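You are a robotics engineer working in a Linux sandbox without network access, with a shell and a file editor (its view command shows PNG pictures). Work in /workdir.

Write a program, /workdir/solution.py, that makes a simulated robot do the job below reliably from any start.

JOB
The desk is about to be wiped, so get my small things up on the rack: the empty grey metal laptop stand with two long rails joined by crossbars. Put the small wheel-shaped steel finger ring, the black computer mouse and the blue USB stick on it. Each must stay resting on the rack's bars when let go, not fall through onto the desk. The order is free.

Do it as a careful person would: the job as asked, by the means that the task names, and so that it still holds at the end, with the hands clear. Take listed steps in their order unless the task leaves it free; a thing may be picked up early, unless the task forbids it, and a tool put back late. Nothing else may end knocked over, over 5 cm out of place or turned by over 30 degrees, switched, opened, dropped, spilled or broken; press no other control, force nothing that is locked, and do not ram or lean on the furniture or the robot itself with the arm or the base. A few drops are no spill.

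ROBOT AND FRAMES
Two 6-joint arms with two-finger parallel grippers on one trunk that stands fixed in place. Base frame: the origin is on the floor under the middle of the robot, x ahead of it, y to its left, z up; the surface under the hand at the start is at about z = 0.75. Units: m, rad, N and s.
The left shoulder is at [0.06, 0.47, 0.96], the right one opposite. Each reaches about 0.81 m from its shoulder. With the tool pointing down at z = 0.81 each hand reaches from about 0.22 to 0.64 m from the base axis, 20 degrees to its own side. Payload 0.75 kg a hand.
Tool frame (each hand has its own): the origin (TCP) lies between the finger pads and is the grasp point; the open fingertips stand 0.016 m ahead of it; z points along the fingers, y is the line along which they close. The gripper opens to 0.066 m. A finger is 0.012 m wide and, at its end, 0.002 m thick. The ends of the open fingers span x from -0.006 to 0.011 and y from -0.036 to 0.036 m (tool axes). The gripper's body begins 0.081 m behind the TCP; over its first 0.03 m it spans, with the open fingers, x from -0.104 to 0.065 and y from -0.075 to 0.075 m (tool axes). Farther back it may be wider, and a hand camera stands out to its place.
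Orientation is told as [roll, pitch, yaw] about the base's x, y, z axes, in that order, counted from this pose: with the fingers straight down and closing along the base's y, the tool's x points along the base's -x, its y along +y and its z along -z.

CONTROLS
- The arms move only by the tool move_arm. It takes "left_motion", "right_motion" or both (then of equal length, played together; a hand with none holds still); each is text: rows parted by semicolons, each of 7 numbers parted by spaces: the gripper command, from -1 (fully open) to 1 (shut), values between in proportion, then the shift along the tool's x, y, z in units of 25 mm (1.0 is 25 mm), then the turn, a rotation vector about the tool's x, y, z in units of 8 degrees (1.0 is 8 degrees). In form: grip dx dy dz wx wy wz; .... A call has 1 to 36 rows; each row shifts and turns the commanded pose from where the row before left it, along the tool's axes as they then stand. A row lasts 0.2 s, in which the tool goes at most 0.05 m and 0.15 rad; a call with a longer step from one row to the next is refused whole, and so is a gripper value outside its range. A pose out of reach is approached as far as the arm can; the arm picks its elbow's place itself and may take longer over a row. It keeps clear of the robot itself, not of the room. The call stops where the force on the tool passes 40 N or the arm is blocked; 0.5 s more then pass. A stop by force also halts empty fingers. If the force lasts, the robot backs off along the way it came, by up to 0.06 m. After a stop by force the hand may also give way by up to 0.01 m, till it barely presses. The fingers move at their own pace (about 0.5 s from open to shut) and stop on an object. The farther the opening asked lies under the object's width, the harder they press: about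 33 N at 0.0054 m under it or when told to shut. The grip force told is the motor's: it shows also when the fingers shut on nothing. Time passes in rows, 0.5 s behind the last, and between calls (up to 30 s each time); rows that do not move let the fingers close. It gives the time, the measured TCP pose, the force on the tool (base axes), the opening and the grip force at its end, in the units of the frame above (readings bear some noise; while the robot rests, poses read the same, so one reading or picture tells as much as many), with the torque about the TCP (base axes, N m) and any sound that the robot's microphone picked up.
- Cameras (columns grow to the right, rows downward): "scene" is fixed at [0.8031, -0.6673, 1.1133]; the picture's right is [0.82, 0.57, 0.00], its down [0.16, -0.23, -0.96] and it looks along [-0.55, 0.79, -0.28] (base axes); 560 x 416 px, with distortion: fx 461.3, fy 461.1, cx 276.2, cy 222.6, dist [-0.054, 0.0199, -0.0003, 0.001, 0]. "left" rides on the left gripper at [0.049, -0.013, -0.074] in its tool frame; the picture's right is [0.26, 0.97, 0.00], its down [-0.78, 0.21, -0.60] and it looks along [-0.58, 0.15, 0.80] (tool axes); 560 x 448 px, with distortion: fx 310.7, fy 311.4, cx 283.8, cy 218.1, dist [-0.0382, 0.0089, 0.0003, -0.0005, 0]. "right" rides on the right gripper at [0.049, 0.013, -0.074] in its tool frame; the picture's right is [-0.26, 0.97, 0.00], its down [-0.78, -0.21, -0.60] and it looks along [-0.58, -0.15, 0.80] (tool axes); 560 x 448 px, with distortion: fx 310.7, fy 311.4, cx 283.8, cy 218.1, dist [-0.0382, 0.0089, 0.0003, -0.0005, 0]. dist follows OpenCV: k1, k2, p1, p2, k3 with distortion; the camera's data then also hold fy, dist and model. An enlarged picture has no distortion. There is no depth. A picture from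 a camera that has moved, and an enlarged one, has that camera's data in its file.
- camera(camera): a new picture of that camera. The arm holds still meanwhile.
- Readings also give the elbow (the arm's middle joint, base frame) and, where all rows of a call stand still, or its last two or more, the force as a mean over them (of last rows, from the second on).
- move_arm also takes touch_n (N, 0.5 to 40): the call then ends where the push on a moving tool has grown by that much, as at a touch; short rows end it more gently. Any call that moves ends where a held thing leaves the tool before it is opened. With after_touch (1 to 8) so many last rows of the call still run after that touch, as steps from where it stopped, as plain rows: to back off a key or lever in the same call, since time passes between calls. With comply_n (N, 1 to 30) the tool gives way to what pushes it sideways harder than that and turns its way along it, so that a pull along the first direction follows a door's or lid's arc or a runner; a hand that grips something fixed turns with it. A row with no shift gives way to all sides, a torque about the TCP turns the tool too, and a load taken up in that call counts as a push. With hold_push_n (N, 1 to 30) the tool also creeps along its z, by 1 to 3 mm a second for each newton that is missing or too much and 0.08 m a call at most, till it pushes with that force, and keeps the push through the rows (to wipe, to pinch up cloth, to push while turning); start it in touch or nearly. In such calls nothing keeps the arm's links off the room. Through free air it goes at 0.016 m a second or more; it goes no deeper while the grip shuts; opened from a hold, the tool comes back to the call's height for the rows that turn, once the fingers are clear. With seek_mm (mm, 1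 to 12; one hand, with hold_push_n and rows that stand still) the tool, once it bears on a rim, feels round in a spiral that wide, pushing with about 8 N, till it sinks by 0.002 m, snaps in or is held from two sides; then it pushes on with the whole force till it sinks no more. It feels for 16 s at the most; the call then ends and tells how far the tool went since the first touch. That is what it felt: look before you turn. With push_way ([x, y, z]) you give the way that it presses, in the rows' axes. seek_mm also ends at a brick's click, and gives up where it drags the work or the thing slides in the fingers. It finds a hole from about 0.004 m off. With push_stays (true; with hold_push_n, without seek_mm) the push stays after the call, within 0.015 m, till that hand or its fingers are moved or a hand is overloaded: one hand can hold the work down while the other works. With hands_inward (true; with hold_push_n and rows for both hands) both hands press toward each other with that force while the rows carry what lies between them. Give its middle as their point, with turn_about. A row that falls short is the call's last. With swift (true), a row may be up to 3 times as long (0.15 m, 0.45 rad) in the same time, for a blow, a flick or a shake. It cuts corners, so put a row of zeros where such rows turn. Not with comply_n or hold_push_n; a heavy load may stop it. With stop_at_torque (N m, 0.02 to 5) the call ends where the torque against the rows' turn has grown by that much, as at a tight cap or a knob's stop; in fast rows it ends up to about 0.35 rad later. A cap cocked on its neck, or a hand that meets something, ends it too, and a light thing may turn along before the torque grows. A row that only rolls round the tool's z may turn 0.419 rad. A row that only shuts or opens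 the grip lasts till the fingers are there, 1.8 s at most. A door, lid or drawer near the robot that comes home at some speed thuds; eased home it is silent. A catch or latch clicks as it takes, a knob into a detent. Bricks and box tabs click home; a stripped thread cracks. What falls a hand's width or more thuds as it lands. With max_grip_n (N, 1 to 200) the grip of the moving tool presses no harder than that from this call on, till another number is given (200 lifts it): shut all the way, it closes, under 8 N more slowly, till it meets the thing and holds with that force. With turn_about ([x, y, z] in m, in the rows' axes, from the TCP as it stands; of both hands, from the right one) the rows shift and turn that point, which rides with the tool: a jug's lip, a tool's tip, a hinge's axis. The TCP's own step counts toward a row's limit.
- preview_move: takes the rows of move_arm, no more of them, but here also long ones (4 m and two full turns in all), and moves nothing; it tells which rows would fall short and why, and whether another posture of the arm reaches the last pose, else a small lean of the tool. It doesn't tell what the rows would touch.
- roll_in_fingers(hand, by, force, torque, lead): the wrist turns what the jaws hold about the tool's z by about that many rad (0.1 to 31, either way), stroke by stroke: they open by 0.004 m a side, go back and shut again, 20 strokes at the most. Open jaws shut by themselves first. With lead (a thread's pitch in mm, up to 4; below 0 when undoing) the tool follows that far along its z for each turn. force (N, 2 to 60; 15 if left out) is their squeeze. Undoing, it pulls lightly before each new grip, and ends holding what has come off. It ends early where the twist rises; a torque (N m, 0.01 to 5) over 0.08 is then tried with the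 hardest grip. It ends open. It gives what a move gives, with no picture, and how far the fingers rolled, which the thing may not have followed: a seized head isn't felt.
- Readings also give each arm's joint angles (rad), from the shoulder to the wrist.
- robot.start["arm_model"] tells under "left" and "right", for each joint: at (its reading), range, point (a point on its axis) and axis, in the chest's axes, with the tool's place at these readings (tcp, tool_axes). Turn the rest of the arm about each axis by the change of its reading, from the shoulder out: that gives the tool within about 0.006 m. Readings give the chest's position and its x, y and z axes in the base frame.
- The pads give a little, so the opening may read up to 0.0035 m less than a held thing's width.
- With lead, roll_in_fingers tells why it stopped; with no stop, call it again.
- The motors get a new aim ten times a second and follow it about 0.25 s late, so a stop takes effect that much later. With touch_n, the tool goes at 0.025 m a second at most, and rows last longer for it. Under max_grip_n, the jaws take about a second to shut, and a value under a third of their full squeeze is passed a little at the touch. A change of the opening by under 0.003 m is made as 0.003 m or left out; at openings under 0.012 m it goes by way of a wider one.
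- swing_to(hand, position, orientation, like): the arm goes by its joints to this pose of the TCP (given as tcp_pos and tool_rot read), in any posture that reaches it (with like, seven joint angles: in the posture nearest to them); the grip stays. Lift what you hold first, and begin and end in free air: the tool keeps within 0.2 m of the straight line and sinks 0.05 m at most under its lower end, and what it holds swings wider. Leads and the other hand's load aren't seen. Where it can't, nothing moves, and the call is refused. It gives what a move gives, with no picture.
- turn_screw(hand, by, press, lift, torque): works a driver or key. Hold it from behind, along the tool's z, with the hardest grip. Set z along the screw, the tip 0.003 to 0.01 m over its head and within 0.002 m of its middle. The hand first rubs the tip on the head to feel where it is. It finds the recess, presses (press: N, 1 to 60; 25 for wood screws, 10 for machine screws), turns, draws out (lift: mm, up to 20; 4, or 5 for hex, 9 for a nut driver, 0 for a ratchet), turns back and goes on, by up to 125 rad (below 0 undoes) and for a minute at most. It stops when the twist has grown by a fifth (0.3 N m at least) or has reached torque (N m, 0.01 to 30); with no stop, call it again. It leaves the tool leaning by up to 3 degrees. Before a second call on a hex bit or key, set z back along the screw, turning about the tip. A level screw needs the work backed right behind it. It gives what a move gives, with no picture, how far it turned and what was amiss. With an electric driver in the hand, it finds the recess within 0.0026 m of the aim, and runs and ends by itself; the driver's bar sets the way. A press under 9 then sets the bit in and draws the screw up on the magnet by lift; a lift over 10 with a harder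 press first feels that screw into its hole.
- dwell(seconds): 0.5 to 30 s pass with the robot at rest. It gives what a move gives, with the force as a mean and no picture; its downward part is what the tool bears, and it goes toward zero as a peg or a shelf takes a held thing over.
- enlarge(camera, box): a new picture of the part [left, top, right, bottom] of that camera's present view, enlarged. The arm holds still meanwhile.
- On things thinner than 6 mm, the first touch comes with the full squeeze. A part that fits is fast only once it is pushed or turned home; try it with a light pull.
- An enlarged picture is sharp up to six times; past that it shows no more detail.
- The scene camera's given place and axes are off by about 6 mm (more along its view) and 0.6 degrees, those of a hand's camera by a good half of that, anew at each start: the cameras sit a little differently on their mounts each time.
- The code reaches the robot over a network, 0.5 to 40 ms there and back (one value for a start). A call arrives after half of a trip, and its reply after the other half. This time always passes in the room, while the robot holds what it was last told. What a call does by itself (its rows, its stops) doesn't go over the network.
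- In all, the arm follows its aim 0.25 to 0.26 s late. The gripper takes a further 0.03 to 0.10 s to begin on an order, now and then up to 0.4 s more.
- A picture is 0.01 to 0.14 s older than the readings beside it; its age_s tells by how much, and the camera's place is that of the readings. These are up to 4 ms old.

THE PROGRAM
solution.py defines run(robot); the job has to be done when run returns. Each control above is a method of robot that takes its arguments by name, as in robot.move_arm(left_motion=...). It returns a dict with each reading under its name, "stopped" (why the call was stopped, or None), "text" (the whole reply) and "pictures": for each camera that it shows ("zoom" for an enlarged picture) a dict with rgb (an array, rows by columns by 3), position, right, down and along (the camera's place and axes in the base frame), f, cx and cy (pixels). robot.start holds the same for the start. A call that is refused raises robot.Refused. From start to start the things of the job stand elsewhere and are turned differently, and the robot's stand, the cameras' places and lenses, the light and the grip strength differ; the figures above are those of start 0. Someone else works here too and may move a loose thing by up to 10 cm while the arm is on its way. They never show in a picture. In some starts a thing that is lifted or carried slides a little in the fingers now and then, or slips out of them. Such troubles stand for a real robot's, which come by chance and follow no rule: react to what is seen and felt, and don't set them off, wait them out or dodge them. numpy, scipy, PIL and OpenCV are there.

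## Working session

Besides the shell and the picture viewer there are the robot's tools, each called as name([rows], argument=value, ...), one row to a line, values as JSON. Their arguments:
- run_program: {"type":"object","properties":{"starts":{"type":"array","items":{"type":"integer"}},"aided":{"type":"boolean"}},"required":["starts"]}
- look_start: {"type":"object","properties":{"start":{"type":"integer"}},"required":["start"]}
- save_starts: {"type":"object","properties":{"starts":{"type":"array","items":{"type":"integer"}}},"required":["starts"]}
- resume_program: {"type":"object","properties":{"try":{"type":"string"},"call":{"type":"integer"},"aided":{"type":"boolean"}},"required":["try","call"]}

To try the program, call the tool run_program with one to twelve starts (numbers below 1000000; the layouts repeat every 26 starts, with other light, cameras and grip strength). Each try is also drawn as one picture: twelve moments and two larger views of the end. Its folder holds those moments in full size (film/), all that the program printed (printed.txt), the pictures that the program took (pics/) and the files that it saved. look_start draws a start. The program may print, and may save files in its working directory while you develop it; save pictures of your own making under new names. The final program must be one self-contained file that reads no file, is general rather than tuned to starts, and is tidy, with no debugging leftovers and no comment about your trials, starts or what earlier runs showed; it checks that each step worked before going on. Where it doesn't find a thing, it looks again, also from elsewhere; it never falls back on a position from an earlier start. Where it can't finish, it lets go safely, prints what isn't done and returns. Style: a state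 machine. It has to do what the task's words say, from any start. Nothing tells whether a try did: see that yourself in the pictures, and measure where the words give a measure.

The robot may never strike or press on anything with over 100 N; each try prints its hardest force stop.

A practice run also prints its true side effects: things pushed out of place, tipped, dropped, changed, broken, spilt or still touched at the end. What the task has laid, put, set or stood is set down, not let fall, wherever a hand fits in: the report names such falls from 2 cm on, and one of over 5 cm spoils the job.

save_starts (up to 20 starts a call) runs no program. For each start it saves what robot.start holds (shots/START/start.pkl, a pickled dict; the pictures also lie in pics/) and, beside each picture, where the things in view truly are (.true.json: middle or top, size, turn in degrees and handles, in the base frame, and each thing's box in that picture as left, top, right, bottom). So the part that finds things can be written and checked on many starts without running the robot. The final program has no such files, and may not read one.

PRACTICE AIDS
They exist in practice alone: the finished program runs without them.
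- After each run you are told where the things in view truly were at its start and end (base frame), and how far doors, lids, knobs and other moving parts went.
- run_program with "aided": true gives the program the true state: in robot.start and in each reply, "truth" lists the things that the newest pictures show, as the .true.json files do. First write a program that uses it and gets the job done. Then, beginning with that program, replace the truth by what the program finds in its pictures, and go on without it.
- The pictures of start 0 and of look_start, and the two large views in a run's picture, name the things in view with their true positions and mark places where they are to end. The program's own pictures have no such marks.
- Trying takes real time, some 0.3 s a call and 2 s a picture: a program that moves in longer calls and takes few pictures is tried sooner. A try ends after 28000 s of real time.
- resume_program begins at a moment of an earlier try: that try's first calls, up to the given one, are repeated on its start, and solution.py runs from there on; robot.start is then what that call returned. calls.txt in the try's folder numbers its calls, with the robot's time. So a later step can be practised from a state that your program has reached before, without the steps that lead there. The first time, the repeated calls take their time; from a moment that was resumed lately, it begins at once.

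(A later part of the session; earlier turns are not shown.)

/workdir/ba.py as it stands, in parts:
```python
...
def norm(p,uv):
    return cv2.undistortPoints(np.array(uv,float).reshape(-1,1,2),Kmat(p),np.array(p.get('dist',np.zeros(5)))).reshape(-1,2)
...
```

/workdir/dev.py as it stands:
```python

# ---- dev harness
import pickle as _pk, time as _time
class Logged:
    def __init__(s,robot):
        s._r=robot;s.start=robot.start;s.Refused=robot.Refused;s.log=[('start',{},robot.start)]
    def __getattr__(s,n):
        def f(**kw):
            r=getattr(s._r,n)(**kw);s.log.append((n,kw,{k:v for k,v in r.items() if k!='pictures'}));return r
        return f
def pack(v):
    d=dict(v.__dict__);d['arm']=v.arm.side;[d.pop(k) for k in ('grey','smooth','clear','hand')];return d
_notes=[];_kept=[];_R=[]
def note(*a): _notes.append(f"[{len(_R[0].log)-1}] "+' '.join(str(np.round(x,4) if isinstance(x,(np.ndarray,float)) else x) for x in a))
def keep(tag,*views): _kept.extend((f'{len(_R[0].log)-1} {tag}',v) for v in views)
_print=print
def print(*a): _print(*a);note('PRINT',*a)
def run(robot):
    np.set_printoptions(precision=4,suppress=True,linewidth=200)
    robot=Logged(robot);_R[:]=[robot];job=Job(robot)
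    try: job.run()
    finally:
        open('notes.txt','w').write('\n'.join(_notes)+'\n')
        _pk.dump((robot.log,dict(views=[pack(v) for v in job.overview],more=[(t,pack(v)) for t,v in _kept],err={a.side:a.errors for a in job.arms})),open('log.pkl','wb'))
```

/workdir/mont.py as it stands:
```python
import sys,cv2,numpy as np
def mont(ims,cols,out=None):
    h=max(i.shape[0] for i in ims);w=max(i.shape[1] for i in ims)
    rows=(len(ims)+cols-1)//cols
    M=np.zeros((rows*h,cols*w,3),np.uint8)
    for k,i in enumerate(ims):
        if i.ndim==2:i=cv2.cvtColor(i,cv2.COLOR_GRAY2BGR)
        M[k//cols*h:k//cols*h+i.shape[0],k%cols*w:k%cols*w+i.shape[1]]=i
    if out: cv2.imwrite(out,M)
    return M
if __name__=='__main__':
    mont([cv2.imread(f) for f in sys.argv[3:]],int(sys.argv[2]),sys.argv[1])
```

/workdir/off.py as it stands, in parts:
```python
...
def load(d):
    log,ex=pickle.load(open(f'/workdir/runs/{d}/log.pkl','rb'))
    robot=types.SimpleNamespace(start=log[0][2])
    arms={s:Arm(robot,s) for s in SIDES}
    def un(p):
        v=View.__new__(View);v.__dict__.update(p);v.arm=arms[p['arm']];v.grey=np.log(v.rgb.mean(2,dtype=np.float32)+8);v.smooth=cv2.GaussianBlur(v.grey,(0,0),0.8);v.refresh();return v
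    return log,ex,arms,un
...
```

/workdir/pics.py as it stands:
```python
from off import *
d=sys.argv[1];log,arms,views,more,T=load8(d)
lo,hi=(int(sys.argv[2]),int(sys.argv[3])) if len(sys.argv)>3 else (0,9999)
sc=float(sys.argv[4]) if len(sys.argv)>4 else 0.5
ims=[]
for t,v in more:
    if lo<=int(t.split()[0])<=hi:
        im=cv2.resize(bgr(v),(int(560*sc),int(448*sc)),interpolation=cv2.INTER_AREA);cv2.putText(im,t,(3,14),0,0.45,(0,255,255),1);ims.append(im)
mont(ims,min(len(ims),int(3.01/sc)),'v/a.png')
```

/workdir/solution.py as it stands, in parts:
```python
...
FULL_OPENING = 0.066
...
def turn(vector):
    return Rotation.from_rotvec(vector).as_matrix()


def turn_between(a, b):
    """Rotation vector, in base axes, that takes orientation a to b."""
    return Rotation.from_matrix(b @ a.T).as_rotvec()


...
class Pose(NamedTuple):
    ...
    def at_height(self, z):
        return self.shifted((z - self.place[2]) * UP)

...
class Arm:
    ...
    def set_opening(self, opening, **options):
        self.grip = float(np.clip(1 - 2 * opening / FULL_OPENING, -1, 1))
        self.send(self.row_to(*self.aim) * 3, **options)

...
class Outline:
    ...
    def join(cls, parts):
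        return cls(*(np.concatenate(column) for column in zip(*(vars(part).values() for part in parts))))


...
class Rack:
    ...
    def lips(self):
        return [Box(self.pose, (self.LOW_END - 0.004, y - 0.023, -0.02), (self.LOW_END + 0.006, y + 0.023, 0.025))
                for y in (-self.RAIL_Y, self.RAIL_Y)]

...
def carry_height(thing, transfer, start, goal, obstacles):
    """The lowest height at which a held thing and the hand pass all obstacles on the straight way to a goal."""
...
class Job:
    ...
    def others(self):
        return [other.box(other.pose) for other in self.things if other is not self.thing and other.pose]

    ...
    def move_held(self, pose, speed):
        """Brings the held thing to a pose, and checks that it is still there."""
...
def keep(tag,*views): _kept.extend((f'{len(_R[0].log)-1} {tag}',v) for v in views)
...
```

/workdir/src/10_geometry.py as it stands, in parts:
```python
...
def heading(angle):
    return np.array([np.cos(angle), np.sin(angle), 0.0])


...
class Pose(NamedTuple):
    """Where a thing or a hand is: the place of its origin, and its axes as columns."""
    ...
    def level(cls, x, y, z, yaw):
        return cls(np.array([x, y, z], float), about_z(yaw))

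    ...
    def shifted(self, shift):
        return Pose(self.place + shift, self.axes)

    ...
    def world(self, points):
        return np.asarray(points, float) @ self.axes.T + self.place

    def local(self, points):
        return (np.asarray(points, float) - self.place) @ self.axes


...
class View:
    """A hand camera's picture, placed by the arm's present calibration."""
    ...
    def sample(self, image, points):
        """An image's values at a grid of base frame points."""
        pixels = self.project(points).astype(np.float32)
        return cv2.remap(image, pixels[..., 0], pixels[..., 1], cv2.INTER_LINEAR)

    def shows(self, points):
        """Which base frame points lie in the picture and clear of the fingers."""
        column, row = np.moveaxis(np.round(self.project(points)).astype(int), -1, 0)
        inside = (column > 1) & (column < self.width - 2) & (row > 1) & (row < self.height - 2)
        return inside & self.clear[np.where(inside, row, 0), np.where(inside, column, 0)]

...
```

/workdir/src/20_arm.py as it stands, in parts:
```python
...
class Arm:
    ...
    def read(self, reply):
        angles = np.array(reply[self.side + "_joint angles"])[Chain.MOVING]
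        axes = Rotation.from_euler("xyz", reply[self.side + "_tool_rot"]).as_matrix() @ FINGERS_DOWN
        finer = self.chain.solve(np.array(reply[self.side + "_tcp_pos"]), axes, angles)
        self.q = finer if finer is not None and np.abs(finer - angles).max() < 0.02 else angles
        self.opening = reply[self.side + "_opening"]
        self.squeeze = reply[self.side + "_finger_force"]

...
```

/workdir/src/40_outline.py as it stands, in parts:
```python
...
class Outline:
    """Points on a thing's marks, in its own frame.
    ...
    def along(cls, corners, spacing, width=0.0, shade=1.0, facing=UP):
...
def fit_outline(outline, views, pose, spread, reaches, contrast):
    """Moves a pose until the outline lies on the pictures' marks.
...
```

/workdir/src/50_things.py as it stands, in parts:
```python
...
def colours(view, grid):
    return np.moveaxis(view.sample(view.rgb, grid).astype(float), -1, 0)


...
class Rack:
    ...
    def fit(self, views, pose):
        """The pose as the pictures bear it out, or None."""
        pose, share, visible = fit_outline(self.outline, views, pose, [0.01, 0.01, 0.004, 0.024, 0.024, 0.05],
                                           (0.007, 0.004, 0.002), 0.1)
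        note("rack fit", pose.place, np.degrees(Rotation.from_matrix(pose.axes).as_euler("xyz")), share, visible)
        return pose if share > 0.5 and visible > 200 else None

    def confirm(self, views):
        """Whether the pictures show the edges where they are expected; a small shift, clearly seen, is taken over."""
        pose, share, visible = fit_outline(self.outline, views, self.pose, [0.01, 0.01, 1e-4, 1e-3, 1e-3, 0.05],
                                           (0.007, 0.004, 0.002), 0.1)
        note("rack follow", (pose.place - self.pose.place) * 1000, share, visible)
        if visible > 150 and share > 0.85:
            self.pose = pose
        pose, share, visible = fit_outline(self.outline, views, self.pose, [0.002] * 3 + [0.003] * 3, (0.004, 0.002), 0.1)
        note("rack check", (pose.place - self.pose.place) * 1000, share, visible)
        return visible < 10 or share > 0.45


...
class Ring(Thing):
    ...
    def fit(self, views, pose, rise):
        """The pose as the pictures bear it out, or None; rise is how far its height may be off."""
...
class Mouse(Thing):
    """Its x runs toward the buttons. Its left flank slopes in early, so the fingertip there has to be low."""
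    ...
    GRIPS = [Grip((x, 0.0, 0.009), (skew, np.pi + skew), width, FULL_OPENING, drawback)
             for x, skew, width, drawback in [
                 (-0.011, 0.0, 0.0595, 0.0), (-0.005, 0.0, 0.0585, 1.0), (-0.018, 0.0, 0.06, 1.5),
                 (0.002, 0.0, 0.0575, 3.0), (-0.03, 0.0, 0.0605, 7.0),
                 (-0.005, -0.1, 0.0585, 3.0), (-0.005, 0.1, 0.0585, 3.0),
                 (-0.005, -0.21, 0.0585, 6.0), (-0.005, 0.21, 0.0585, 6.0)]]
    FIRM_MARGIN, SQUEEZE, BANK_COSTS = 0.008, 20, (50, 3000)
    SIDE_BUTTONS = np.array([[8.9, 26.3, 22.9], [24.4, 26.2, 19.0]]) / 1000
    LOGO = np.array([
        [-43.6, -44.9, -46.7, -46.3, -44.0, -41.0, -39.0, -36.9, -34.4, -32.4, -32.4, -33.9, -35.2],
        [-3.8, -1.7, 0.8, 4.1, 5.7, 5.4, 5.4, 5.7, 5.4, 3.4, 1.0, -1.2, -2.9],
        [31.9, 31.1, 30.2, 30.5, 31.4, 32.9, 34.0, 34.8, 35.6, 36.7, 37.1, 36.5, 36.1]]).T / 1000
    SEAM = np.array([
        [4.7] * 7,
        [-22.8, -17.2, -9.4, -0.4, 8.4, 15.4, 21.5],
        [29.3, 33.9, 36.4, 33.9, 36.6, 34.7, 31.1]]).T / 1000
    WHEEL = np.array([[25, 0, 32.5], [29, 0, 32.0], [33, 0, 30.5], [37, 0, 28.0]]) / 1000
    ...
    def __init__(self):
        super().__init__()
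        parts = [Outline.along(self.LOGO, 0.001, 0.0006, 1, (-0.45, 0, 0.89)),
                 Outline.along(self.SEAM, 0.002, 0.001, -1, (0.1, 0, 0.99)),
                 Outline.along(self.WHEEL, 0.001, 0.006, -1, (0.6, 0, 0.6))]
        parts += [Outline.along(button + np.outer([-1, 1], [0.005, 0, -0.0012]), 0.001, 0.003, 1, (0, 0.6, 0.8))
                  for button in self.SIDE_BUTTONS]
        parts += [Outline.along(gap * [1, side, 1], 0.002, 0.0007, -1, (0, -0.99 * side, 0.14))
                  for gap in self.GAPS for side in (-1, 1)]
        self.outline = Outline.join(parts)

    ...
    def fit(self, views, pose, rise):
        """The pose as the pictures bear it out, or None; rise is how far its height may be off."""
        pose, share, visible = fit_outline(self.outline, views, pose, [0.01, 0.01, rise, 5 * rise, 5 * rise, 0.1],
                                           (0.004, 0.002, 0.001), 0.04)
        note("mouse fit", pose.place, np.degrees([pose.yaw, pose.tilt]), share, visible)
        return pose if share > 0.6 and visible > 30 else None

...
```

```bash
cd /workdir; cat > t.py <<'EOF'
from off import *
def un(p):
    v=View.__new__(View);v.__dict__.update(p);return v
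D=[(a,b,Pose(*c),[un(p) for p in vs]) for a,b,c,vs in pickle.load(open('mviews.pkl','rb'))]
m=Mouse();o=m.outline
D=[(a,b,fit_outline(o,vs,p,[0.01,0.01,1e-3,0.03,0.03,0.1],(0.002,0.001),0.04)[0],vs) for a,b,p,vs in D]
def cyan(vs,p):
    pts=p.world(np.concatenate([b+np.outer(np.linspace(-1,1,5),[0.005,0,-0.0012]) for b in m.SIDE_BUTTONS]));hit=[]
    for v in vs:
        s=v.place-pts;vis=v.shows(pts)&(s@(p.axes@[0,0.6,0.8])>0.25*np.linalg.norm(s,axis=1))
        r,g,b=colours(v,pts[None]);c=((np.minimum(g,b)-r>0.2*g+3)&(np.abs(b-g)<0.2*g))[0]
        hit+=list(c[vis])
    return (np.mean(hit) if hit else -1),len(hit)
rng=np.random.default_rng(0)
true=[];false=[]
for name,i,pose,vs in D:
    rise=0.004 if len(vs)>1 else 1e-4
    def f(p,shifts=(0,-0.005,0.005)):
        return max((fit_outline(o,vs,p.shifted(s*p.axes[:,0]),[0.01,0.01,rise,5*rise,5*rise,0.1],(0.004,0.002,0.001),0.04) for s in shifts),key=lambda r:r[1])
    g=pose.shifted(0.004*heading(rng.uniform(0,7)))
    p,s,n=f(g);true.append((s,f(g,(0,))[1],n,np.linalg.norm(p.place-pose.place)*1000,*cyan(vs,p),abs(pose.yaw)>1.5,len(vs)))
    for k in range(4):
        g=pose.shifted(rng.uniform(0.015,0.07)*heading(rng.uniform(0,7))) if k<2 else pose@Pose.level(0.033,0.052,0,np.pi) if k==2 else pose.shifted(pose.axes@[rng.choice([-1,1])*0.02,0,0])
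        p,s,n=f(g)
        if n>30 and np.linalg.norm(p.place-pose.place)>0.006: false.append((s,k,n,*cyan(vs,p),abs(pose.yaw)>1.5,len(vs)))
true=np.array(true);false=np.array(false)
print('true: share, single-start share, n, err, cyan, ncyan, reversed, views');print(true[np.argsort(true[:,0])][:12].round(2));print(np.percentile(true,[0,5,25,50,95,100],axis=0).round(2))
print(true[np.argsort(true[:,4])][:12].round(2))
print('false: share,k,n,cyan,ncyan,rev,views');print(false[np.argsort(-false[:,0])][:22].round(2),len(false))
EOF
python t.py
```

```text
true: share, single-start share, n, err, cyan, ncyan, reversed, views
[[  0.4    0.39 128.     9.92   0.45  20.     1.     2.  ]
 [  0.48   0.48 145.     7.32   0.5   20.     1.     2.  ]
 [  0.53   0.52  77.     1.76   0.9   10.     0.     1.  ]
 [  0.54   0.51  57.     0.44   0.8   10.     1.     1.  ]
 [  0.55   0.55 142.     0.67   1.    20.     1.     2.  ]
 [  0.56   0.56  57.     0.51   0.7   10.     1.     1.  ]
 [  0.6    0.6   77.     2.86   0.    10.     0.     1.  ]
 [  0.61   0.61  66.     0.57   0.7   10.     1.     1.  ]
 [  0.61   0.61 194.     2.98   0.    20.     1.     2.  ]
 [  0.63   0.63 175.     3.68   1.    20.     1.     2.  ]
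 [  0.63   0.45  79.     2.47   0.     8.     1.     1.  ]
 [  0.68   0.63 128.     0.06   1.    20.     1.     2.  ]]
[[  0.4    0.39  47.     0.    -1.     0.     0.     1.  ]
 [  0.59   0.54  49.8    0.     0.4    6.     0.     1.  ]
 [  0.79   0.76  77.     0.03   0.89  10.     0.     1.  ]
 [  0.91   0.9  142.     0.16   1.    20.     0.     2.  ]
 [  1.     1.   194.     1.9    1.    20.     1.     2.  ]
 [  1.     1.   195.     9.92   1.    20.     1.     2.  ]]
[[  0.82   0.82  57.     0.13  -1.     0.     0.     1.  ]
 [  0.88   0.86  57.     0.16  -1.     0.     0.     1.  ]
 [  0.6    0.6   77.     2.86   0.    10.     0.     1.  ]
 [  0.61   0.61 194.     2.98   0.    20.     1.     2.  ]
 [  0.63   0.45  79.     2.47   0.     8.     1.     1.  ]
 [  0.91   0.91  77.     0.01   0.2   10.     0.     1.  ]
 [  0.85   0.85  75.     0.03   0.44   9.     0.     1.  ]
 [  0.4    0.39 128.     9.92   0.45  20.     1.     2.  ]
 [  0.48   0.48 145.     7.32   0.5   20.     1.     2.  ]
 [  0.75   0.75  83.     1.28   0.5    8.     1.     1.  ]
 [  0.99   0.99 194.     0.19   0.55  20.     1.     2.  ]
 [  0.72   0.72 194.     1.26   0.6   20.     1.     2.  ]]
false: share,k,n,cyan,ncyan,rev,views
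[[  0.82   3.    55.     0.78   9.     1.     1.  ]
 [  0.81   2.    47.     0.9   10.     1.     1.  ]
 [  0.73   3.    59.     0.8   10.     1.     1.  ]
 [  0.7    3.    54.     0.75   8.     1.     1.  ]
 [  0.7    2.    47.     0.9   10.     1.     1.  ]
 [  0.68   2.    31.     1.     9.     1.     1.  ]
 [  0.67   2.    39.     0.9   10.     1.     1.  ]
 [  0.65   2.    34.     0.89   9.     1.     1.  ]
 [  0.62   2.    45.     0.9   10.     1.     1.  ]
 [  0.62   2.    37.     0.8   10.     1.     1.  ]
 [  0.62   2.    34.     0.89   9.     1.     1.  ]
 [  0.61   2.    38.     0.8   10.     1.     1.  ]
 [  0.59   2.    39.     0.9   10.     1.     1.  ]
 [  0.59   3.    56.     0.57   7.     1.     1.  ]
 [  0.58   2.    48.     0.9   10.     1.     1.  ]
 [  0.58   1.    33.    -1.     0.     0.     1.  ]
 [  0.57   0.    35.    -1.     0.     0.     1.  ]
 [  0.57   2.    49.     0.8   10.     1.     1.  ]
 [  0.56   3.    57.     0.8   10.     1.     1.  ]
 [  0.53   1.    77.     0.    10.     0.     1.  ]
 [  0.53   2.    47.     1.    10.     1.     1.  ]
 [  0.53   2.   145.     0.8   20.     0.     2.  ]] 434
```

```bash
cd /workdir; cat > t.py <<'EOF'
from off import *
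def un(p):
    v=View.__new__(View);v.__dict__.update(p);return v
D=[(a,b,Pose(*c),[un(p) for p in vs]) for a,b,c,vs in pickle.load(open('mviews.pkl','rb'))]
m=Mouse();o=m.outline
tiles=[]
for name,i,p,vs in D[::3]:
    p,s,n=fit_outline(o,vs,p,[0.01,0.01,1e-3,0.03,0.03,0.1],(0.002,0.001),0.04)
    v=vs[-1]
    xs=np.arange(-0.005,0.04,0.00025);us=np.arange(-0.008,0.008,0.00025)
    a,b=m.SIDE_BUTTONS
    line=a+np.outer((xs-a[0])/(b[0]-a[0]),b-a)
    sight=p.local(v.place)-a;sight/=np.linalg.norm(sight);across=np.cross(sight,[1,0,0]);across/=np.linalg.norm(across)
    g=p.world(line[None]+us[:,None,None]*across)
    im=(255*(v.sample(v.rgb,g)[...,::-1]/255.)**0.6).astype(np.uint8).copy()
    for x in (0.0015,0.0167,0.0318): cv2.line(im,(int((x+0.005)/0.00025),0),(int((x+0.005)/0.00025),14),(0,0,255))
    cv2.putText(im,f'{np.degrees(np.arctan2(sight[2],sight[0])):.0f} {np.degrees(np.arcsin(sight[1])):.0f} {s:.2f}',(0,60),0,0.35,(0,255,255))
    tiles.append(im)
mont(tiles,7,'v/a.png')
EOF
python t.py
```

```text
(no output)
```

View /workdir/v/a.png

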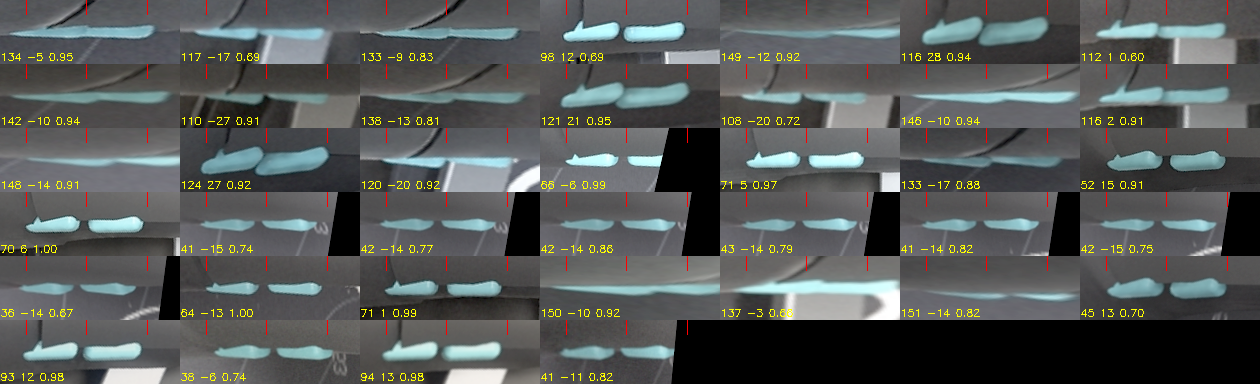

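```bash
cd /workdir; python - <<'EOF'
p='src/50_things.py';s=open(p).read()
s=s.replace("Outline.along(self.SEAM, 0.002, 0.001, -1, (0.1, 0, 0.99)),","Outline.along(self.SEAM, 0.002, 0.001, -1, (-0.62, 0, 0.78)),")
s=s.replace("""        parts += [Outline.along(gap * [1, side, 1]""","""        parts += [Outline.along(end + np.outer([-1, 1], [0, 0.001, 0]), 0.0003, width, shade, (0.9, 0.1, 0.42))
                  for end, width, shade in zip(self.BUTTON_ENDS, (0.002, 0.0), (-1, 1))]
        parts += [Outline.along(gap * [1, side, 1]""")
s=s.replace("""    LOGO = np.array([""","""    BUTTON_ENDS = np.array([[16.2, 26.2, 21.0], [30.8, 26.2, 17.4]]) / 1000
    LOGO = np.array([""")
s=s.replace("""        pose, share, visible = fit_outline(self.outline, views, pose, [0.01, 0.01, rise, 5 * rise, 5 * rise, 0.1],
                                           (0.004, 0.002, 0.001), 0.04)
        note("mouse fit\"""","""        spread = [0.01, 0.01, rise, 5 * rise, 5 * rise, 0.1]
        starts = [pose] + [pose.shifted(0.004 * heading(pose.yaw + k * np.pi / 3)) for k in range(6)]
        pose, share, visible = max((fit_outline(self.outline, views, start, spread, (0.004, 0.002, 0.001), 0.04)
                                    for start in starts), key=lambda fit: fit[1])
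        note("mouse fit\"""")
open(p,'w').write(s)
p='src/50_things.py';s=open(p).read()
s=s.replace("if visible > 150 and share > 0.85:","if visible > 150 and share > 0.72:")
open(p,'w').write(s)
EOF
cat > mtest.py <<'EOF'
from off import *
def un(p):
    v=View.__new__(View);v.__dict__.update(p);return v
D=[(a,b,Pose(*c),[un(p) for p in vs]) for a,b,c,vs in pickle.load(open('mviews.pkl','rb'))]
m=Mouse();o=m.outline
D=[(a,b,fit_outline(o,vs,p,[0.01,0.01,1e-3,0.03,0.03,0.1],(0.002,0.001),0.04)[0],vs) for a,b,p,vs in D]
got=[]
def note(*a): got[:]=a
rng=np.random.default_rng(0)
true=[];false=[];t0=time.time()
for name,i,pose,vs in D:
    rise=0.004 if len(vs)>1 else 1e-4
    def f(p):
        m.fit(vs,p,rise);return got[1],got[3],got[4]
    g=pose.shifted(0.004*heading(rng.uniform(0,7)))@Pose.level(0,0,0,rng.normal()*0.03)
    p,s,n=f(g);true.append((s,n,*pose.local(p)*1000,abs(pose.yaw)>1.5,len(vs),i))
    for k in range(2):
        g=pose.shifted(rng.uniform(0.03,0.07)*heading(rng.uniform(0,7))) if k<1 else pose@Pose.level(0.033,0.052,0,np.pi)
        p,s,n=f(g)
        if n>30 and np.linalg.norm(p-pose.place)>0.006: false.append((s,k,n,abs(pose.yaw)>1.5,len(vs)))
print((time.time()-t0)/len(D)/3)
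true=np.array(true);false=np.array(false)
print('true: share, n, err, reversed, views');print(true[np.argsort(true[:,0])][:8].round(2));print(np.percentile(true,[0,5,50,95,100],axis=0).round(2))
print('false: share,k,n,rev,views');print(false[np.argsort(-false[:,0])][:6].round(2),len(false));print(np.sort(false[false[:,1]==0,0])[-5:],np.sort(false[false[:,4]==2,0])[-5:])
EOF
python mtest.py
```

```text
mouse fit [0.6316 0.1054 0.7509] [17.336   0.5828] 0.9524 168Traceback (most recent call last):
  File "/workdir/mtest.py", line 16, in <module>
    p,s,n=f(g);true.append((s,n,*pose.local(p)*1000,abs(pose.yaw)>1.5,len(vs),i))
          ~^^^
  File "/workdir/mtest.py", line 14, in f
    m.fit(vs,p,rise);return got[1],got[3],got[4]
                            ~~~^^^
IndexError: list index out of range
```

```bash
cd /workdir; sed -i 's/^def note(\*a): got\[:\]=a/import off\ndef _n(*a): got[:]=a\noff.note=_n/' mtest.py; python mtest.py
```

```text
0.08140403932316011
true: share, n, err, reversed, views
[[  0.72  88.     0.64  -0.07   0.83   1.     2.   337.  ]
 [  0.76 157.    -0.24  -0.03   0.1    0.     2.   114.  ]
 [  0.78  96.    -0.67   0.    -0.87   1.     2.   405.  ]
 [  0.79 164.     0.05  -0.05   0.08   0.     2.   221.  ]
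 [  0.82  77.     0.    -0.    -0.     0.     1.    84.  ]
 [  0.83  63.     0.01  -0.01   0.     1.     1.    85.  ]
 [  0.83  77.    -0.     0.01  -0.     0.     1.    80.  ]
 [  0.84  57.    -0.14  -1.51  -0.     0.     1.    84.  ]]
[[  0.72  31.    -3.44  -1.51  -0.87   0.     1.    74.  ]
 [  0.83  34.8   -1.39  -0.17  -0.26   0.     1.    74.  ]
 [  0.94 118.     0.     0.01  -0.     0.     2.    86.  ]
 [  1.   222.     0.46   0.24   0.08   1.     2.   366.2 ]
 [  1.   222.     3.09   0.47   0.83   1.     2.   442.  ]]
false: share,k,n,rev,views
[[ 0.83  1.   47.    1.    1.  ]
 [ 0.7   1.   47.    1.    1.  ]
 [ 0.69  1.   35.    1.    1.  ]
 [ 0.68  0.   41.    1.    1.  ]
 [ 0.68  1.   34.    1.    1.  ]
 [ 0.67  1.   39.    1.    1.  ]] 216
[0.5211 0.5325 0.5385 0.5962 0.6829] [0.4722 0.4762 0.506  0.5389 0.5417]
```

```bash
cd /workdir; sed -i 's/return pose if share > 0.6 and visible > 30 else None/return pose if share > 0.65 and visible > 20 else None/' src/50_things.py; tail -22 runs/016_start35/notes.txt | head -14; grep -B3 "not where" runs/018_start45/notes.txt; python pics.py 016_start35 440 460 0.6
```

```text
[442] on rack [243.8043 222.2755 -28.1274] [178.2542   2.621 ] -1.0
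[442] plan mouse left 35.4 goal [ 0.037   0.015  -0.0024] 157 0.06 pick rpy [-13. -39.   7.]
[442] -- APPROACH
[448] mouse fit [0.664  0.1149 0.7528] [178.4952   0.1066] 0.5439 57
[448] PRINT APPROACH: the mouse is not where it was
[448] -- LET_GO
[450] -- CHOOSE
[450] -- INSPECT
[450] guess [ 0.3739 -0.182   0.7638] -0.3687
[460] stick fit [ 0.3661 -0.1819  0.7684] 0.0795
[460] on rack [-45.2404 -71.5893   0.7543] [-0.822   2.6954] 0.008
[460] rack follow [-0.0927 -0.0754 -0.0128] 0.7891 275
[460] rack check [ 0.2936 -0.1232 -1.044 ] 0.8736 277
[460] guess [ 0.3723 -0.036   0.7629] -29.5441
[1103] guess [0.5354 0.2802 0.7615] 171.7217
[1112] mouse fit [0.5411 0.2814 0.7547] [172.1907   0.747 ] 0.8529 204
[1118] mouse fit [0.5431 0.2816 0.7547] [174.0542   0.7469] 0.5789 57
[1118] PRINT 6 0 -10 0 trouble the mouse is not where it was
```

View /workdir/v/a.png

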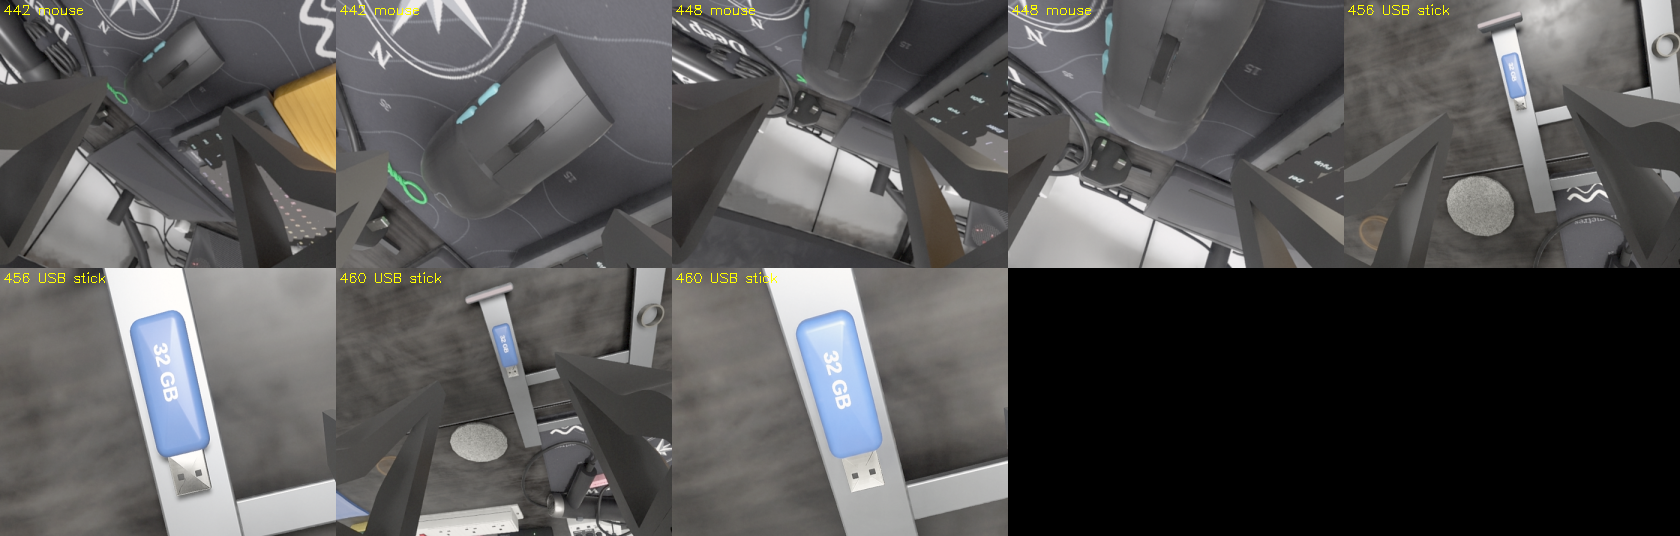

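```bash
cd /workdir; cat > exp_drop.py <<'EOF'

_haul=Job.haul;_dropped=set()
def _drop_haul(self,start,goal):
    if self.thing.name not in _dropped:
        _dropped.add(self.thing.name)
        rng=np.random.default_rng(int(abs(self.robot.start['left_tcp_pos'][0])*1e4)+len(_dropped))
        height=carry_height(self.thing,self.transfer,start,goal,self.rack.lips()+self.others())
        self.move_held(start.at_height(height),0.05)
        f=rng.uniform(FLO,FHI)
        mid=Pose(start.place+f*(goal.place-start.place),turn(f*turn_between(start.axes,goal.axes))@start.axes).at_height(height)
        self.move_held(mid,0.08)
        self.arm.set_opening(min(self.transfer.grip.width+0.005,FULL_OPENING));self.arm.set_opening(0.0)
        self.arm.read(self.robot.dwell(seconds=0.7))
        print('DROP',self.thing.name,round(f,2),self.arm.opening)
        start=mid
    _haul(self,start,goal)
Job.haul=_drop_haul
FLO,FHI=0.3,1.0
EOF
cat src/[1-8]*.py dev.py exp_drop.py > solution.py; python -c "import solution"
```

```text
(no output)
```

run_program(starts=[26,27,31,32], aided=true)

```text
start 26: the program ran to its end; ended at 815 s after 698 calls; force stops 2, the hardest at 40 N; side effects: none; picture: runs/020_start26/film.png
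truly, at the start (base frame, m): steel finger ring middle [0.27, 0.282, 0.754], turned -94.0 degrees; laptop stand middle [0.364, 0.031, 0.766], turned -108.0 degrees; computer mouse middle [0.631, 0.199, 0.772], turned -73.0 degrees; usb stick middle [0.343, -0.22, 0.754], turned -154.0 degrees; grey felt coaster middle [0.48, -0.17, 0.752], turned -90.0 degrees; down-arrow key middle [0.56, 0.325, 0.778], slid to -0.0 (shut 0.0, open 0.004); back-arrow key middle [0.56, 0.344, 0.778], slid to -0.0 (shut 0.0, open 0.004); second control key middle [0.56, 0.363, 0.778], slid to -0.0 (shut 0.0, open 0.004); forward-arrow key middle [0.56, 0.303, 0.778], slid to -0.0 (shut 0.0, open 0.004); function key middle [0.56, 0.382, 0.778], slid to -0.0 (shut 0.0, open 0.004); earbud case lid middle [0.548, 0.076, 0.774], turned to -0.0 degrees (shut 0.0, open 105.0); second alt key middle [0.56, 0.401, 0.778], slid to -0.0 (shut 0.0, open 0.004); up-arrow key middle [0.579, 0.325, 0.78], slid to -0.0 (shut 0.0, open 0.004); second shift key middle [0.579, 0.351, 0.78], slid to -0.0 (shut 0.0, open 0.004); page-down key middle [0.579, 0.303, 0.78], slid to -0.0 (shut 0.0, open 0.004); slash key middle [0.579, 0.378, 0.78], slid to -0.0 (shut 0.0, open 0.004)
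truly, at the end (base frame, m): steel finger ring middle [0.352, 0.131, 0.771], turned -142.0 degrees; laptop stand middle [0.36, 0.049, 0.766], turned -118.0 degrees; computer mouse middle [0.398, 0.026, 0.787], turned -112.0 degrees; usb stick middle [0.266, -0.012, 0.754], turned 134.0 degrees; wooden wrist rest middle [0.494, 0.45, 0.762], turned -90.0 degrees; function key middle [0.56, 0.382, 0.778], slid to -0.0 (shut 0.0, open 0.004); second control key middle [0.56, 0.363, 0.778], slid to -0.0 (shut 0.0, open 0.004); second alt key middle [0.56, 0.401, 0.778], slid to -0.0 (shut 0.0, open 0.004); back-arrow key middle [0.56, 0.344, 0.778], slid to -0.0 (shut 0.0, open 0.004); down-arrow key middle [0.56, 0.325, 0.778], slid to -0.0 (shut 0.0, open 0.004); forward-arrow key middle [0.56, 0.303, 0.778], slid to -0.0 (shut 0.0, open 0.004); space bar middle [0.56, 0.47, 0.778], slid to -0.0 (shut 0.0, open 0.004); slash key middle [0.579, 0.378, 0.78], slid to -0.0 (shut 0.0, open 0.004); full-stop key middle [0.579, 0.397, 0.78], slid to -0.0 (shut 0.0, open 0.004); second shift key middle [0.579, 0.351, 0.78], slid to -0.0 (shut 0.0, open 0.004); comma key middle [0.579, 0.416, 0.78], slid to -0.0 (shut 0.0, open 0.004)
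truly, parts that move: down-arrow key slides from 0 (shut) to 4 (open) mm: -0 at the start, -0 to -0 on the way, -0 at the end; back-arrow key slides from 0 (shut) to 4 (open) mm: -0 at the start, -0 to -0 on the way, -0 at the end; second control key slides from 0 (shut) to 4 (open) mm: -0 at the start, -0 to -0 on the way, -0 at the end; forward-arrow key slides from 0 (shut) to 4 (open) mm: -0 at the start, -0 to -0 on the way, -0 at the end; function key slides from 0 (shut) to 4 (open) mm: -0 at the start, -0 to -0 on the way, -0 at the end; earbud case lid turns from 0 (shut) to 105 (open) degrees: -0 at the start, -0 to -0 on the way, -0 at the end; second alt key slides from 0 (shut) to 4 (open) mm: -0 at the start, -0 to -0 on the way, -0 at the end; up-arrow key slides from 0 (shut) to 4 (open) mm: -0 at the start, -0 to -0 on the way, -0 at the end
DROP mouse 0.98 0.0
CARRY: the mouse slipped out of the fingers
DROP USB stick 0.86 0.0008
CARRY: the USB stick slipped out of the fingers
GRASP: the fingers did not close on the USB stick
GRASP: the fingers did not close on the USB stick
GRASP: the fingers did not close on the USB stick
APPROACH: the ring is not where it was
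DROP ring 0.57 0.0
CARRY: the ring slipped out of the fingers
CARRY: the rack is not where it was
GRASP: the fingers did not close on the USB stick
GRASP: the left arm stopped: stopped in row 3 (left hand): the force on the tool passed its limit at 40 N (the readings are from after the stop); the commanded pose is now the measured one
GRASP: the left arm stopped: stopped in row 3 (left hand): the force on the tool passed its limit at 40 N (the readings are from after the stop); the commanded pose is now the measured one
GRASP: the fingers did not get down around the USB stick
INSPECT: the ring does not rest firmly on the rack
The mouse is on the rack.
The USB stick is NOT on the rack.
The ring is on the rack.

start 27: the program ran to its end; ended at 1190 s after 892 calls; force stops 0; side effects: usb stick tipped; earbud case was pushed out of place; finger ring was dropped, not set down; picture: runs/020_start27/film.png
truly, at the start (base frame, m): steel finger ring middle [0.372, 0.213, 0.754], turned -172.0 degrees; laptop stand middle [0.41, 0.052, 0.766], turned -104.0 degrees; computer mouse middle [0.681, 0.249, 0.772], turned -73.0 degrees; usb stick middle [0.386, -0.114, 0.754], turned 114.0 degrees; forward-arrow key middle [0.61, 0.353, 0.778], slid to -0.0 (shut 0.0, open 0.004); down-arrow key middle [0.61, 0.375, 0.778], slid to -0.0 (shut 0.0, open 0.004); earbud case lid middle [0.598, 0.126, 0.774], turned to -0.0 degrees (shut 0.0, open 105.0); page-down key middle [0.629, 0.353, 0.78], slid to -0.0 (shut 0.0, open 0.004); back-arrow key middle [0.61, 0.394, 0.778], slid to -0.0 (shut 0.0, open 0.004); earbud case middle [0.598, 0.126, 0.761], turned -85.0 degrees; up-arrow key middle [0.629, 0.375, 0.78], slid to -0.0 (shut 0.0,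 open 0.004); page-up key middle [0.648, 0.353, 0.781], slid to -0.0 (shut 0.0, open 0.004); second control key middle [0.61, 0.413, 0.778], slid to -0.0 (shut 0.0, open 0.004); second shift key middle [0.629, 0.402, 0.78], slid to -0.0 (shut 0.0, open 0.004); function key middle [0.61, 0.432, 0.778], slid to -0.0 (shut 0.0, open 0.004); enter key middle [0.648, 0.387, 0.781], slid to -0.0 (shut 0.0, open 0.004)
truly, at the end (base frame, m): steel finger ring middle [0.363, 0.15, 0.754], turned 179.0 degrees; laptop stand middle [0.408, 0.049, 0.766], turned -104.0 degrees; computer mouse middle [0.443, 0.043, 0.787], turned -104.0 degrees; usb stick middle [0.346, -0.039, 0.759], turned 149.0 degrees; wooden wrist rest middle [0.543, 0.5, 0.762], turned -90.0 degrees; down-arrow key middle [0.61, 0.375, 0.778], slid to -0.0 (shut 0.0, open 0.004); back-arrow key middle [0.61, 0.394, 0.778], slid to -0.0 (shut 0.0, open 0.004); forward-arrow key middle [0.61, 0.353, 0.778], slid to -0.0 (shut 0.0, open 0.004); second control key middle [0.61, 0.413, 0.778], slid to -0.0 (shut 0.0, open 0.004); function key middle [0.61, 0.432, 0.778], slid to -0.0 (shut 0.0, open 0.004); second alt key middle [0.61, 0.451, 0.778], slid to -0.0 (shut 0.0, open 0.004); up-arrow key middle [0.629, 0.375, 0.78], slid to -0.0 (shut 0.0, open 0.004); second shift key middle [0.629, 0.401, 0.78], slid to -0.0 (shut 0.0, open 0.004); page-down key middle [0.629, 0.353, 0.78], slid to -0.0 (shut 0.0, open 0.004); slash key middle [0.629, 0.428, 0.78], slid to -0.0 (shut 0.0, open 0.004); full-stop key middle [0.629, 0.447, 0.78], slid to -0.0 (shut 0.0, open 0.004)
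truly, parts that move: forward-arrow key slides from 0 (shut) to 4 (open) mm: -0 at the start, -0 to -0 on the way, -0 at the end; down-arrow key slides from 0 (shut) to 4 (open) mm: -0 at the start, -0 to -0 on the way, -0 at the end; earbud case lid turns from 0 (shut) to 105 (open) degrees: -0 at the start, -0 to -0 on the way, -0 at the end; page-down key slides from 0 (shut) to 4 (open) mm: -0 at the start, -0 to -0 on the way, -0 at the end; back-arrow key slides from 0 (shut) to 4 (open) mm: -0 at the start, -0 to -0 on the way, -0 at the end; up-arrow key slides from 0 (shut) to 4 (open) mm: -0 at the start, -0 to -0 on the way, -0 at the end; page-up key slides from 0 (shut) to 4 (open) mm: -0 at the start, -0 to -0 on the way, -0 at the end; second control key slides from 0 (shut) to 4 (open) mm: -0 at the start, -0 to -0 on the way, -0 at the end
DROP mouse 0.35 0.0
CARRY: the mouse slipped out of the fingers
DROP USB stick 0.72 0.0
CARRY: the USB stick slipped out of the fingers
FIND: the USB stick was not found
DROP ring 0.59 0.0
CARRY: the ring slipped out of the fingers
CARRY: the left arm stopped: stopped in row 3 (left hand): the held thing left the tool; the commanded pose is now the measured one
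GRASP: the fingers did not close on the ring
FIND: the ring was not found
FIND: the USB stick was not found
FIND: the USB stick was not found
FIND: the ring was not found
The mouse is on the rack.
The USB stick is NOT on the rack.
The ring is NOT on the rack.

start 31: the program ran to its end; ended at 415 s after 357 calls; force stops 0; side effects: none; picture: runs/020_start31/film.png
truly, at the start (base frame, m): steel finger ring middle [0.32, 0.261, 0.754], turned 172.0 degrees; laptop stand middle [0.355, 0.034, 0.766], turned -104.0 degrees; computer mouse middle [0.631, 0.199, 0.772], turned -73.0 degrees; usb stick middle [0.375, -0.223, 0.754], turned 33.0 degrees; down-arrow key middle [0.56, 0.325, 0.778], slid to -0.0 (shut 0.0, open 0.004); back-arrow key middle [0.56, 0.344, 0.778], slid to -0.0 (shut 0.0, open 0.004); forward-arrow key middle [0.56, 0.303, 0.778], slid to -0.0 (shut 0.0, open 0.004); second control key middle [0.56, 0.363, 0.778], slid to -0.0 (shut 0.0, open 0.004); function key middle [0.56, 0.382, 0.778], slid to -0.0 (shut 0.0, open 0.004); up-arrow key middle [0.579, 0.325, 0.78], slid to -0.0 (shut 0.0, open 0.004); second shift key middle [0.579, 0.352, 0.78], slid to -0.0 (shut 0.0, open 0.004); page-down key middle [0.579, 0.303, 0.78], slid to -0.0 (shut 0.0, open 0.004); second alt key middle [0.56, 0.402, 0.778], slid to -0.0 (shut 0.0, open 0.004); slash key middle [0.579, 0.378, 0.78], slid to -0.0 (shut 0.0, open 0.004); enter key middle [0.598, 0.337, 0.781], slid to -0.0 (shut 0.0, open 0.004); full-stop key middle [0.579, 0.397, 0.78], slid to -0.0 (shut 0.0, open 0.004)
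truly, at the end (base frame, m): steel finger ring middle [0.315, 0.122, 0.771], turned 160.0 degrees; laptop stand middle [0.355, 0.034, 0.766], turned -104.0 degrees; computer mouse middle [0.388, 0.023, 0.786], turned -105.0 degrees; usb stick middle [0.292, -0.024, 0.769], turned -14.0 degrees; wooden wrist rest middle [0.493, 0.45, 0.762], turned -90.0 degrees; function key middle [0.56, 0.382, 0.778], slid to -0.0 (shut 0.0, open 0.004); second control key middle [0.56, 0.363, 0.778], slid to -0.0 (shut 0.0, open 0.004); second alt key middle [0.56, 0.402, 0.778], slid to -0.0 (shut 0.0, open 0.004); back-arrow key middle [0.56, 0.344, 0.778], slid to -0.0 (shut 0.0, open 0.004); down-arrow key middle [0.56, 0.325, 0.778], slid to -0.0 (shut 0.0, open 0.004); forward-arrow key middle [0.56, 0.303, 0.778], slid to -0.0 (shut 0.0, open 0.004); space bar middle [0.56, 0.471, 0.778], slid to -0.0 (shut 0.0, open 0.004); slash key middle [0.579, 0.378, 0.78], slid to -0.0 (shut 0.0, open 0.004); full-stop key middle [0.579, 0.397, 0.78], slid to -0.0 (shut 0.0, open 0.004); second shift key middle [0.579, 0.352, 0.78], slid to -0.0 (shut 0.0, open 0.004); comma key middle [0.579, 0.416, 0.78], slid to -0.0 (shut 0.0, open 0.004)
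truly, parts that move: down-arrow key slides from 0 (shut) to 4 (open) mm: -0 at the start, -0 to -0 on the way, -0 at the end; back-arrow key slides from 0 (shut) to 4 (open) mm: -0 at the start, -0 to -0 on the way, -0 at the end; forward-arrow key slides from 0 (shut) to 4 (open) mm: -0 at the start, -0 to -0 on the way, -0 at the end; second control key slides from 0 (shut) to 4 (open) mm: -0 at the start, -0 to -0 on the way, -0 at the end; function key slides from 0 (shut) to 4 (open) mm: -0 at the start, -0 to -0 on the way, -0 at the end; up-arrow key slides from 0 (shut) to 4 (open) mm: -0 at the start, -0 to -0 on the way, -0 at the end; second shift key slides from 0 (shut) to 4 (open) mm: -0 at the start, -0 to -0 on the way, -0 at the end; page-down key slides from 0 (shut) to 4 (open) mm: -0 at the start, -0 to -0 on the way, -0 at the end
DROP mouse 0.79 0.0
CARRY: the mouse slipped out of the fingers
DROP USB stick 0.7 0.0
CARRY: the USB stick slipped out of the fingers
DROP ring 0.99 0.0
CARRY: the ring slipped out of the fingers
APPROACH: the ring is not where it was
The mouse is on the rack.
The USB stick is on the rack.
The ring is on the rack.

start 32: the program ran to its end; ended at 844 s after 666 calls; force stops 0; side effects: usb stick tipped; picture: runs/020_start32/film.png
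truly, at the start (base frame, m): steel finger ring middle [0.347, 0.24, 0.754], turned -121.0 degrees; laptop stand middle [0.381, 0.03, 0.766], turned -90.0 degrees; computer mouse middle [0.617, 0.233, 0.772], turned 89.0 degrees; usb stick middle [0.333, -0.218, 0.754], turned 9.0 degrees; grey felt coaster middle [0.48, -0.17, 0.752], turned -90.0 degrees; forward-arrow key middle [0.56, 0.303, 0.778], slid to -0.0 (shut 0.0, open 0.004); down-arrow key middle [0.56, 0.325, 0.778], slid to -0.0 (shut 0.0, open 0.004); main mouse button middle [0.584, 0.219, 0.775], slid to -0.0 (shut 0.0, open 0.001); mouse wheel middle [0.586, 0.233, 0.775], turned to -0.0 degrees (shut 0.0, open 360.0); second mouse button middle [0.584, 0.248, 0.775], slid to -0.0 (shut 0.0, open 0.001); page-down key middle [0.579, 0.303, 0.78], slid to -0.0 (shut 0.0, open 0.004); back-arrow key middle [0.56, 0.344, 0.778], slid to -0.0 (shut 0.0, open 0.004); mouse forward button middle [0.591, 0.21, 0.77], slid to -0.0 (shut 0.0, open 0.001); earbud case lid middle [0.548, 0.076, 0.774], turned to -0.0 degrees (shut 0.0, open 105.0); up-arrow key middle [0.579, 0.325, 0.78], slid to -0.0 (shut 0.0, open 0.004); second control key middle [0.56, 0.363, 0.778], slid to -0.0 (shut 0.0, open 0.004)
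truly, at the end (base frame, m): steel finger ring middle [0.321, 0.103, 0.768], turned -119.0 degrees; laptop stand middle [0.381, 0.03, 0.766], turned -90.0 degrees; computer mouse middle [0.419, 0.027, 0.787], turned 90.0 degrees; usb stick middle [0.322, -0.104, 0.759], turned 36.0 degrees; wooden wrist rest middle [0.494, 0.45, 0.762], turned -90.0 degrees; down-arrow key middle [0.56, 0.325, 0.778], slid to -0.0 (shut 0.0, open 0.004); forward-arrow key middle [0.56, 0.303, 0.778], slid to -0.0 (shut 0.0, open 0.004); space bar middle [0.56, 0.47, 0.778], slid to -0.0 (shut 0.0, open 0.004); second shift key middle [0.579, 0.351, 0.78], slid to -0.0 (shut 0.0, open 0.004); up-arrow key middle [0.579, 0.325, 0.78], slid to -0.0 (shut 0.0, open 0.004); page-down key middle [0.579, 0.303, 0.78], slid to -0.0 (shut 0.0, open 0.004); quote key middle [0.598, 0.368, 0.781], slid to -0.0 (shut 0.0, open 0.004); enter key middle [0.598, 0.337, 0.781], slid to -0.0 (shut 0.0, open 0.004); v key middle [0.579, 0.492, 0.78], slid to -0.0 (shut 0.0, open 0.004); grey felt coaster middle [0.48, -0.17, 0.752], turned -90.0 degrees; page-up key middle [0.598, 0.303, 0.781], slid to -0.0 (shut 0.0, open 0.004)
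truly, parts that move: forward-arrow key slides from 0 (shut) to 4 (open) mm: -0 at the start, -0 to -0 on the way, -0 at the end; down-arrow key slides from 0 (shut) to 4 (open) mm: -0 at the start, -0 to -0 on the way, -0 at the end; main mouse button slides from 0 (shut) to 1 (open) mm: -0 at the start, -0 to -0 on the way, -0 at the end; mouse wheel turns from 0 (shut) to 360 (open) degrees: -0 at the start, -0 to -0 on the way, 0 at the end; second mouse button slides from 0 (shut) to 1 (open) mm: -0 at the start, -0 to -0 on the way, -0 at the end; page-down key slides from 0 (shut) to 4 (open) mm: -0 at the start, -0 to -0 on the way, -0 at the end; back-arrow key slides from 0 (shut) to 4 (open) mm: -0 at the start, -0 to -0 on the way, -0 at the end; mouse forward button slides from 0 (shut) to 1 (open) mm: -0 at the start, -0 to -0 on the way, -0 at the end
DROP mouse 0.44 0.0
CARRY: the mouse slipped out of the fingers
DROP USB stick 0.9 0.0
CARRY: the USB stick slipped out of the fingers
FIND: the USB stick was not found
DROP ring 0.6 0.0
CARRY: the ring slipped out of the fingers
FIND: the USB stick was not found
FIND: the USB stick was not found
The mouse is on the rack.
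The USB stick is NOT on the rack.
The ring is on the rack.
```

```bash
cd /workdir; cat > final.py <<'EOF'
import ast,glob,subprocess,sys
src=''.join(open(f).read() for f in sorted(glob.glob('/workdir/src/[0-8]*.py')))
drop=set()
for n in ast.walk(ast.parse(src)):
    if isinstance(n,ast.Expr) and isinstance(n.value,ast.Call) and getattr(n.value.func,'id','') in('note','keep'):
        drop|=set(range(n.lineno,n.end_lineno+1))
out=''.join(l for i,l in enumerate(src.splitlines(True),1) if i not in drop)
open('/workdir/solution.py','w').write(out)
ast.parse(out);assert 'note(' not in out and 'keep(' not in out
print(len(out.splitlines()),'lines; longest',max(map(len,out.splitlines())))
EOF
python final.py; python -c "import solution"; python -m pyflakes solution.py 2>&1 | head
```

```text
1493 lines; longest 130
python3.13: No module named pyflakes
```

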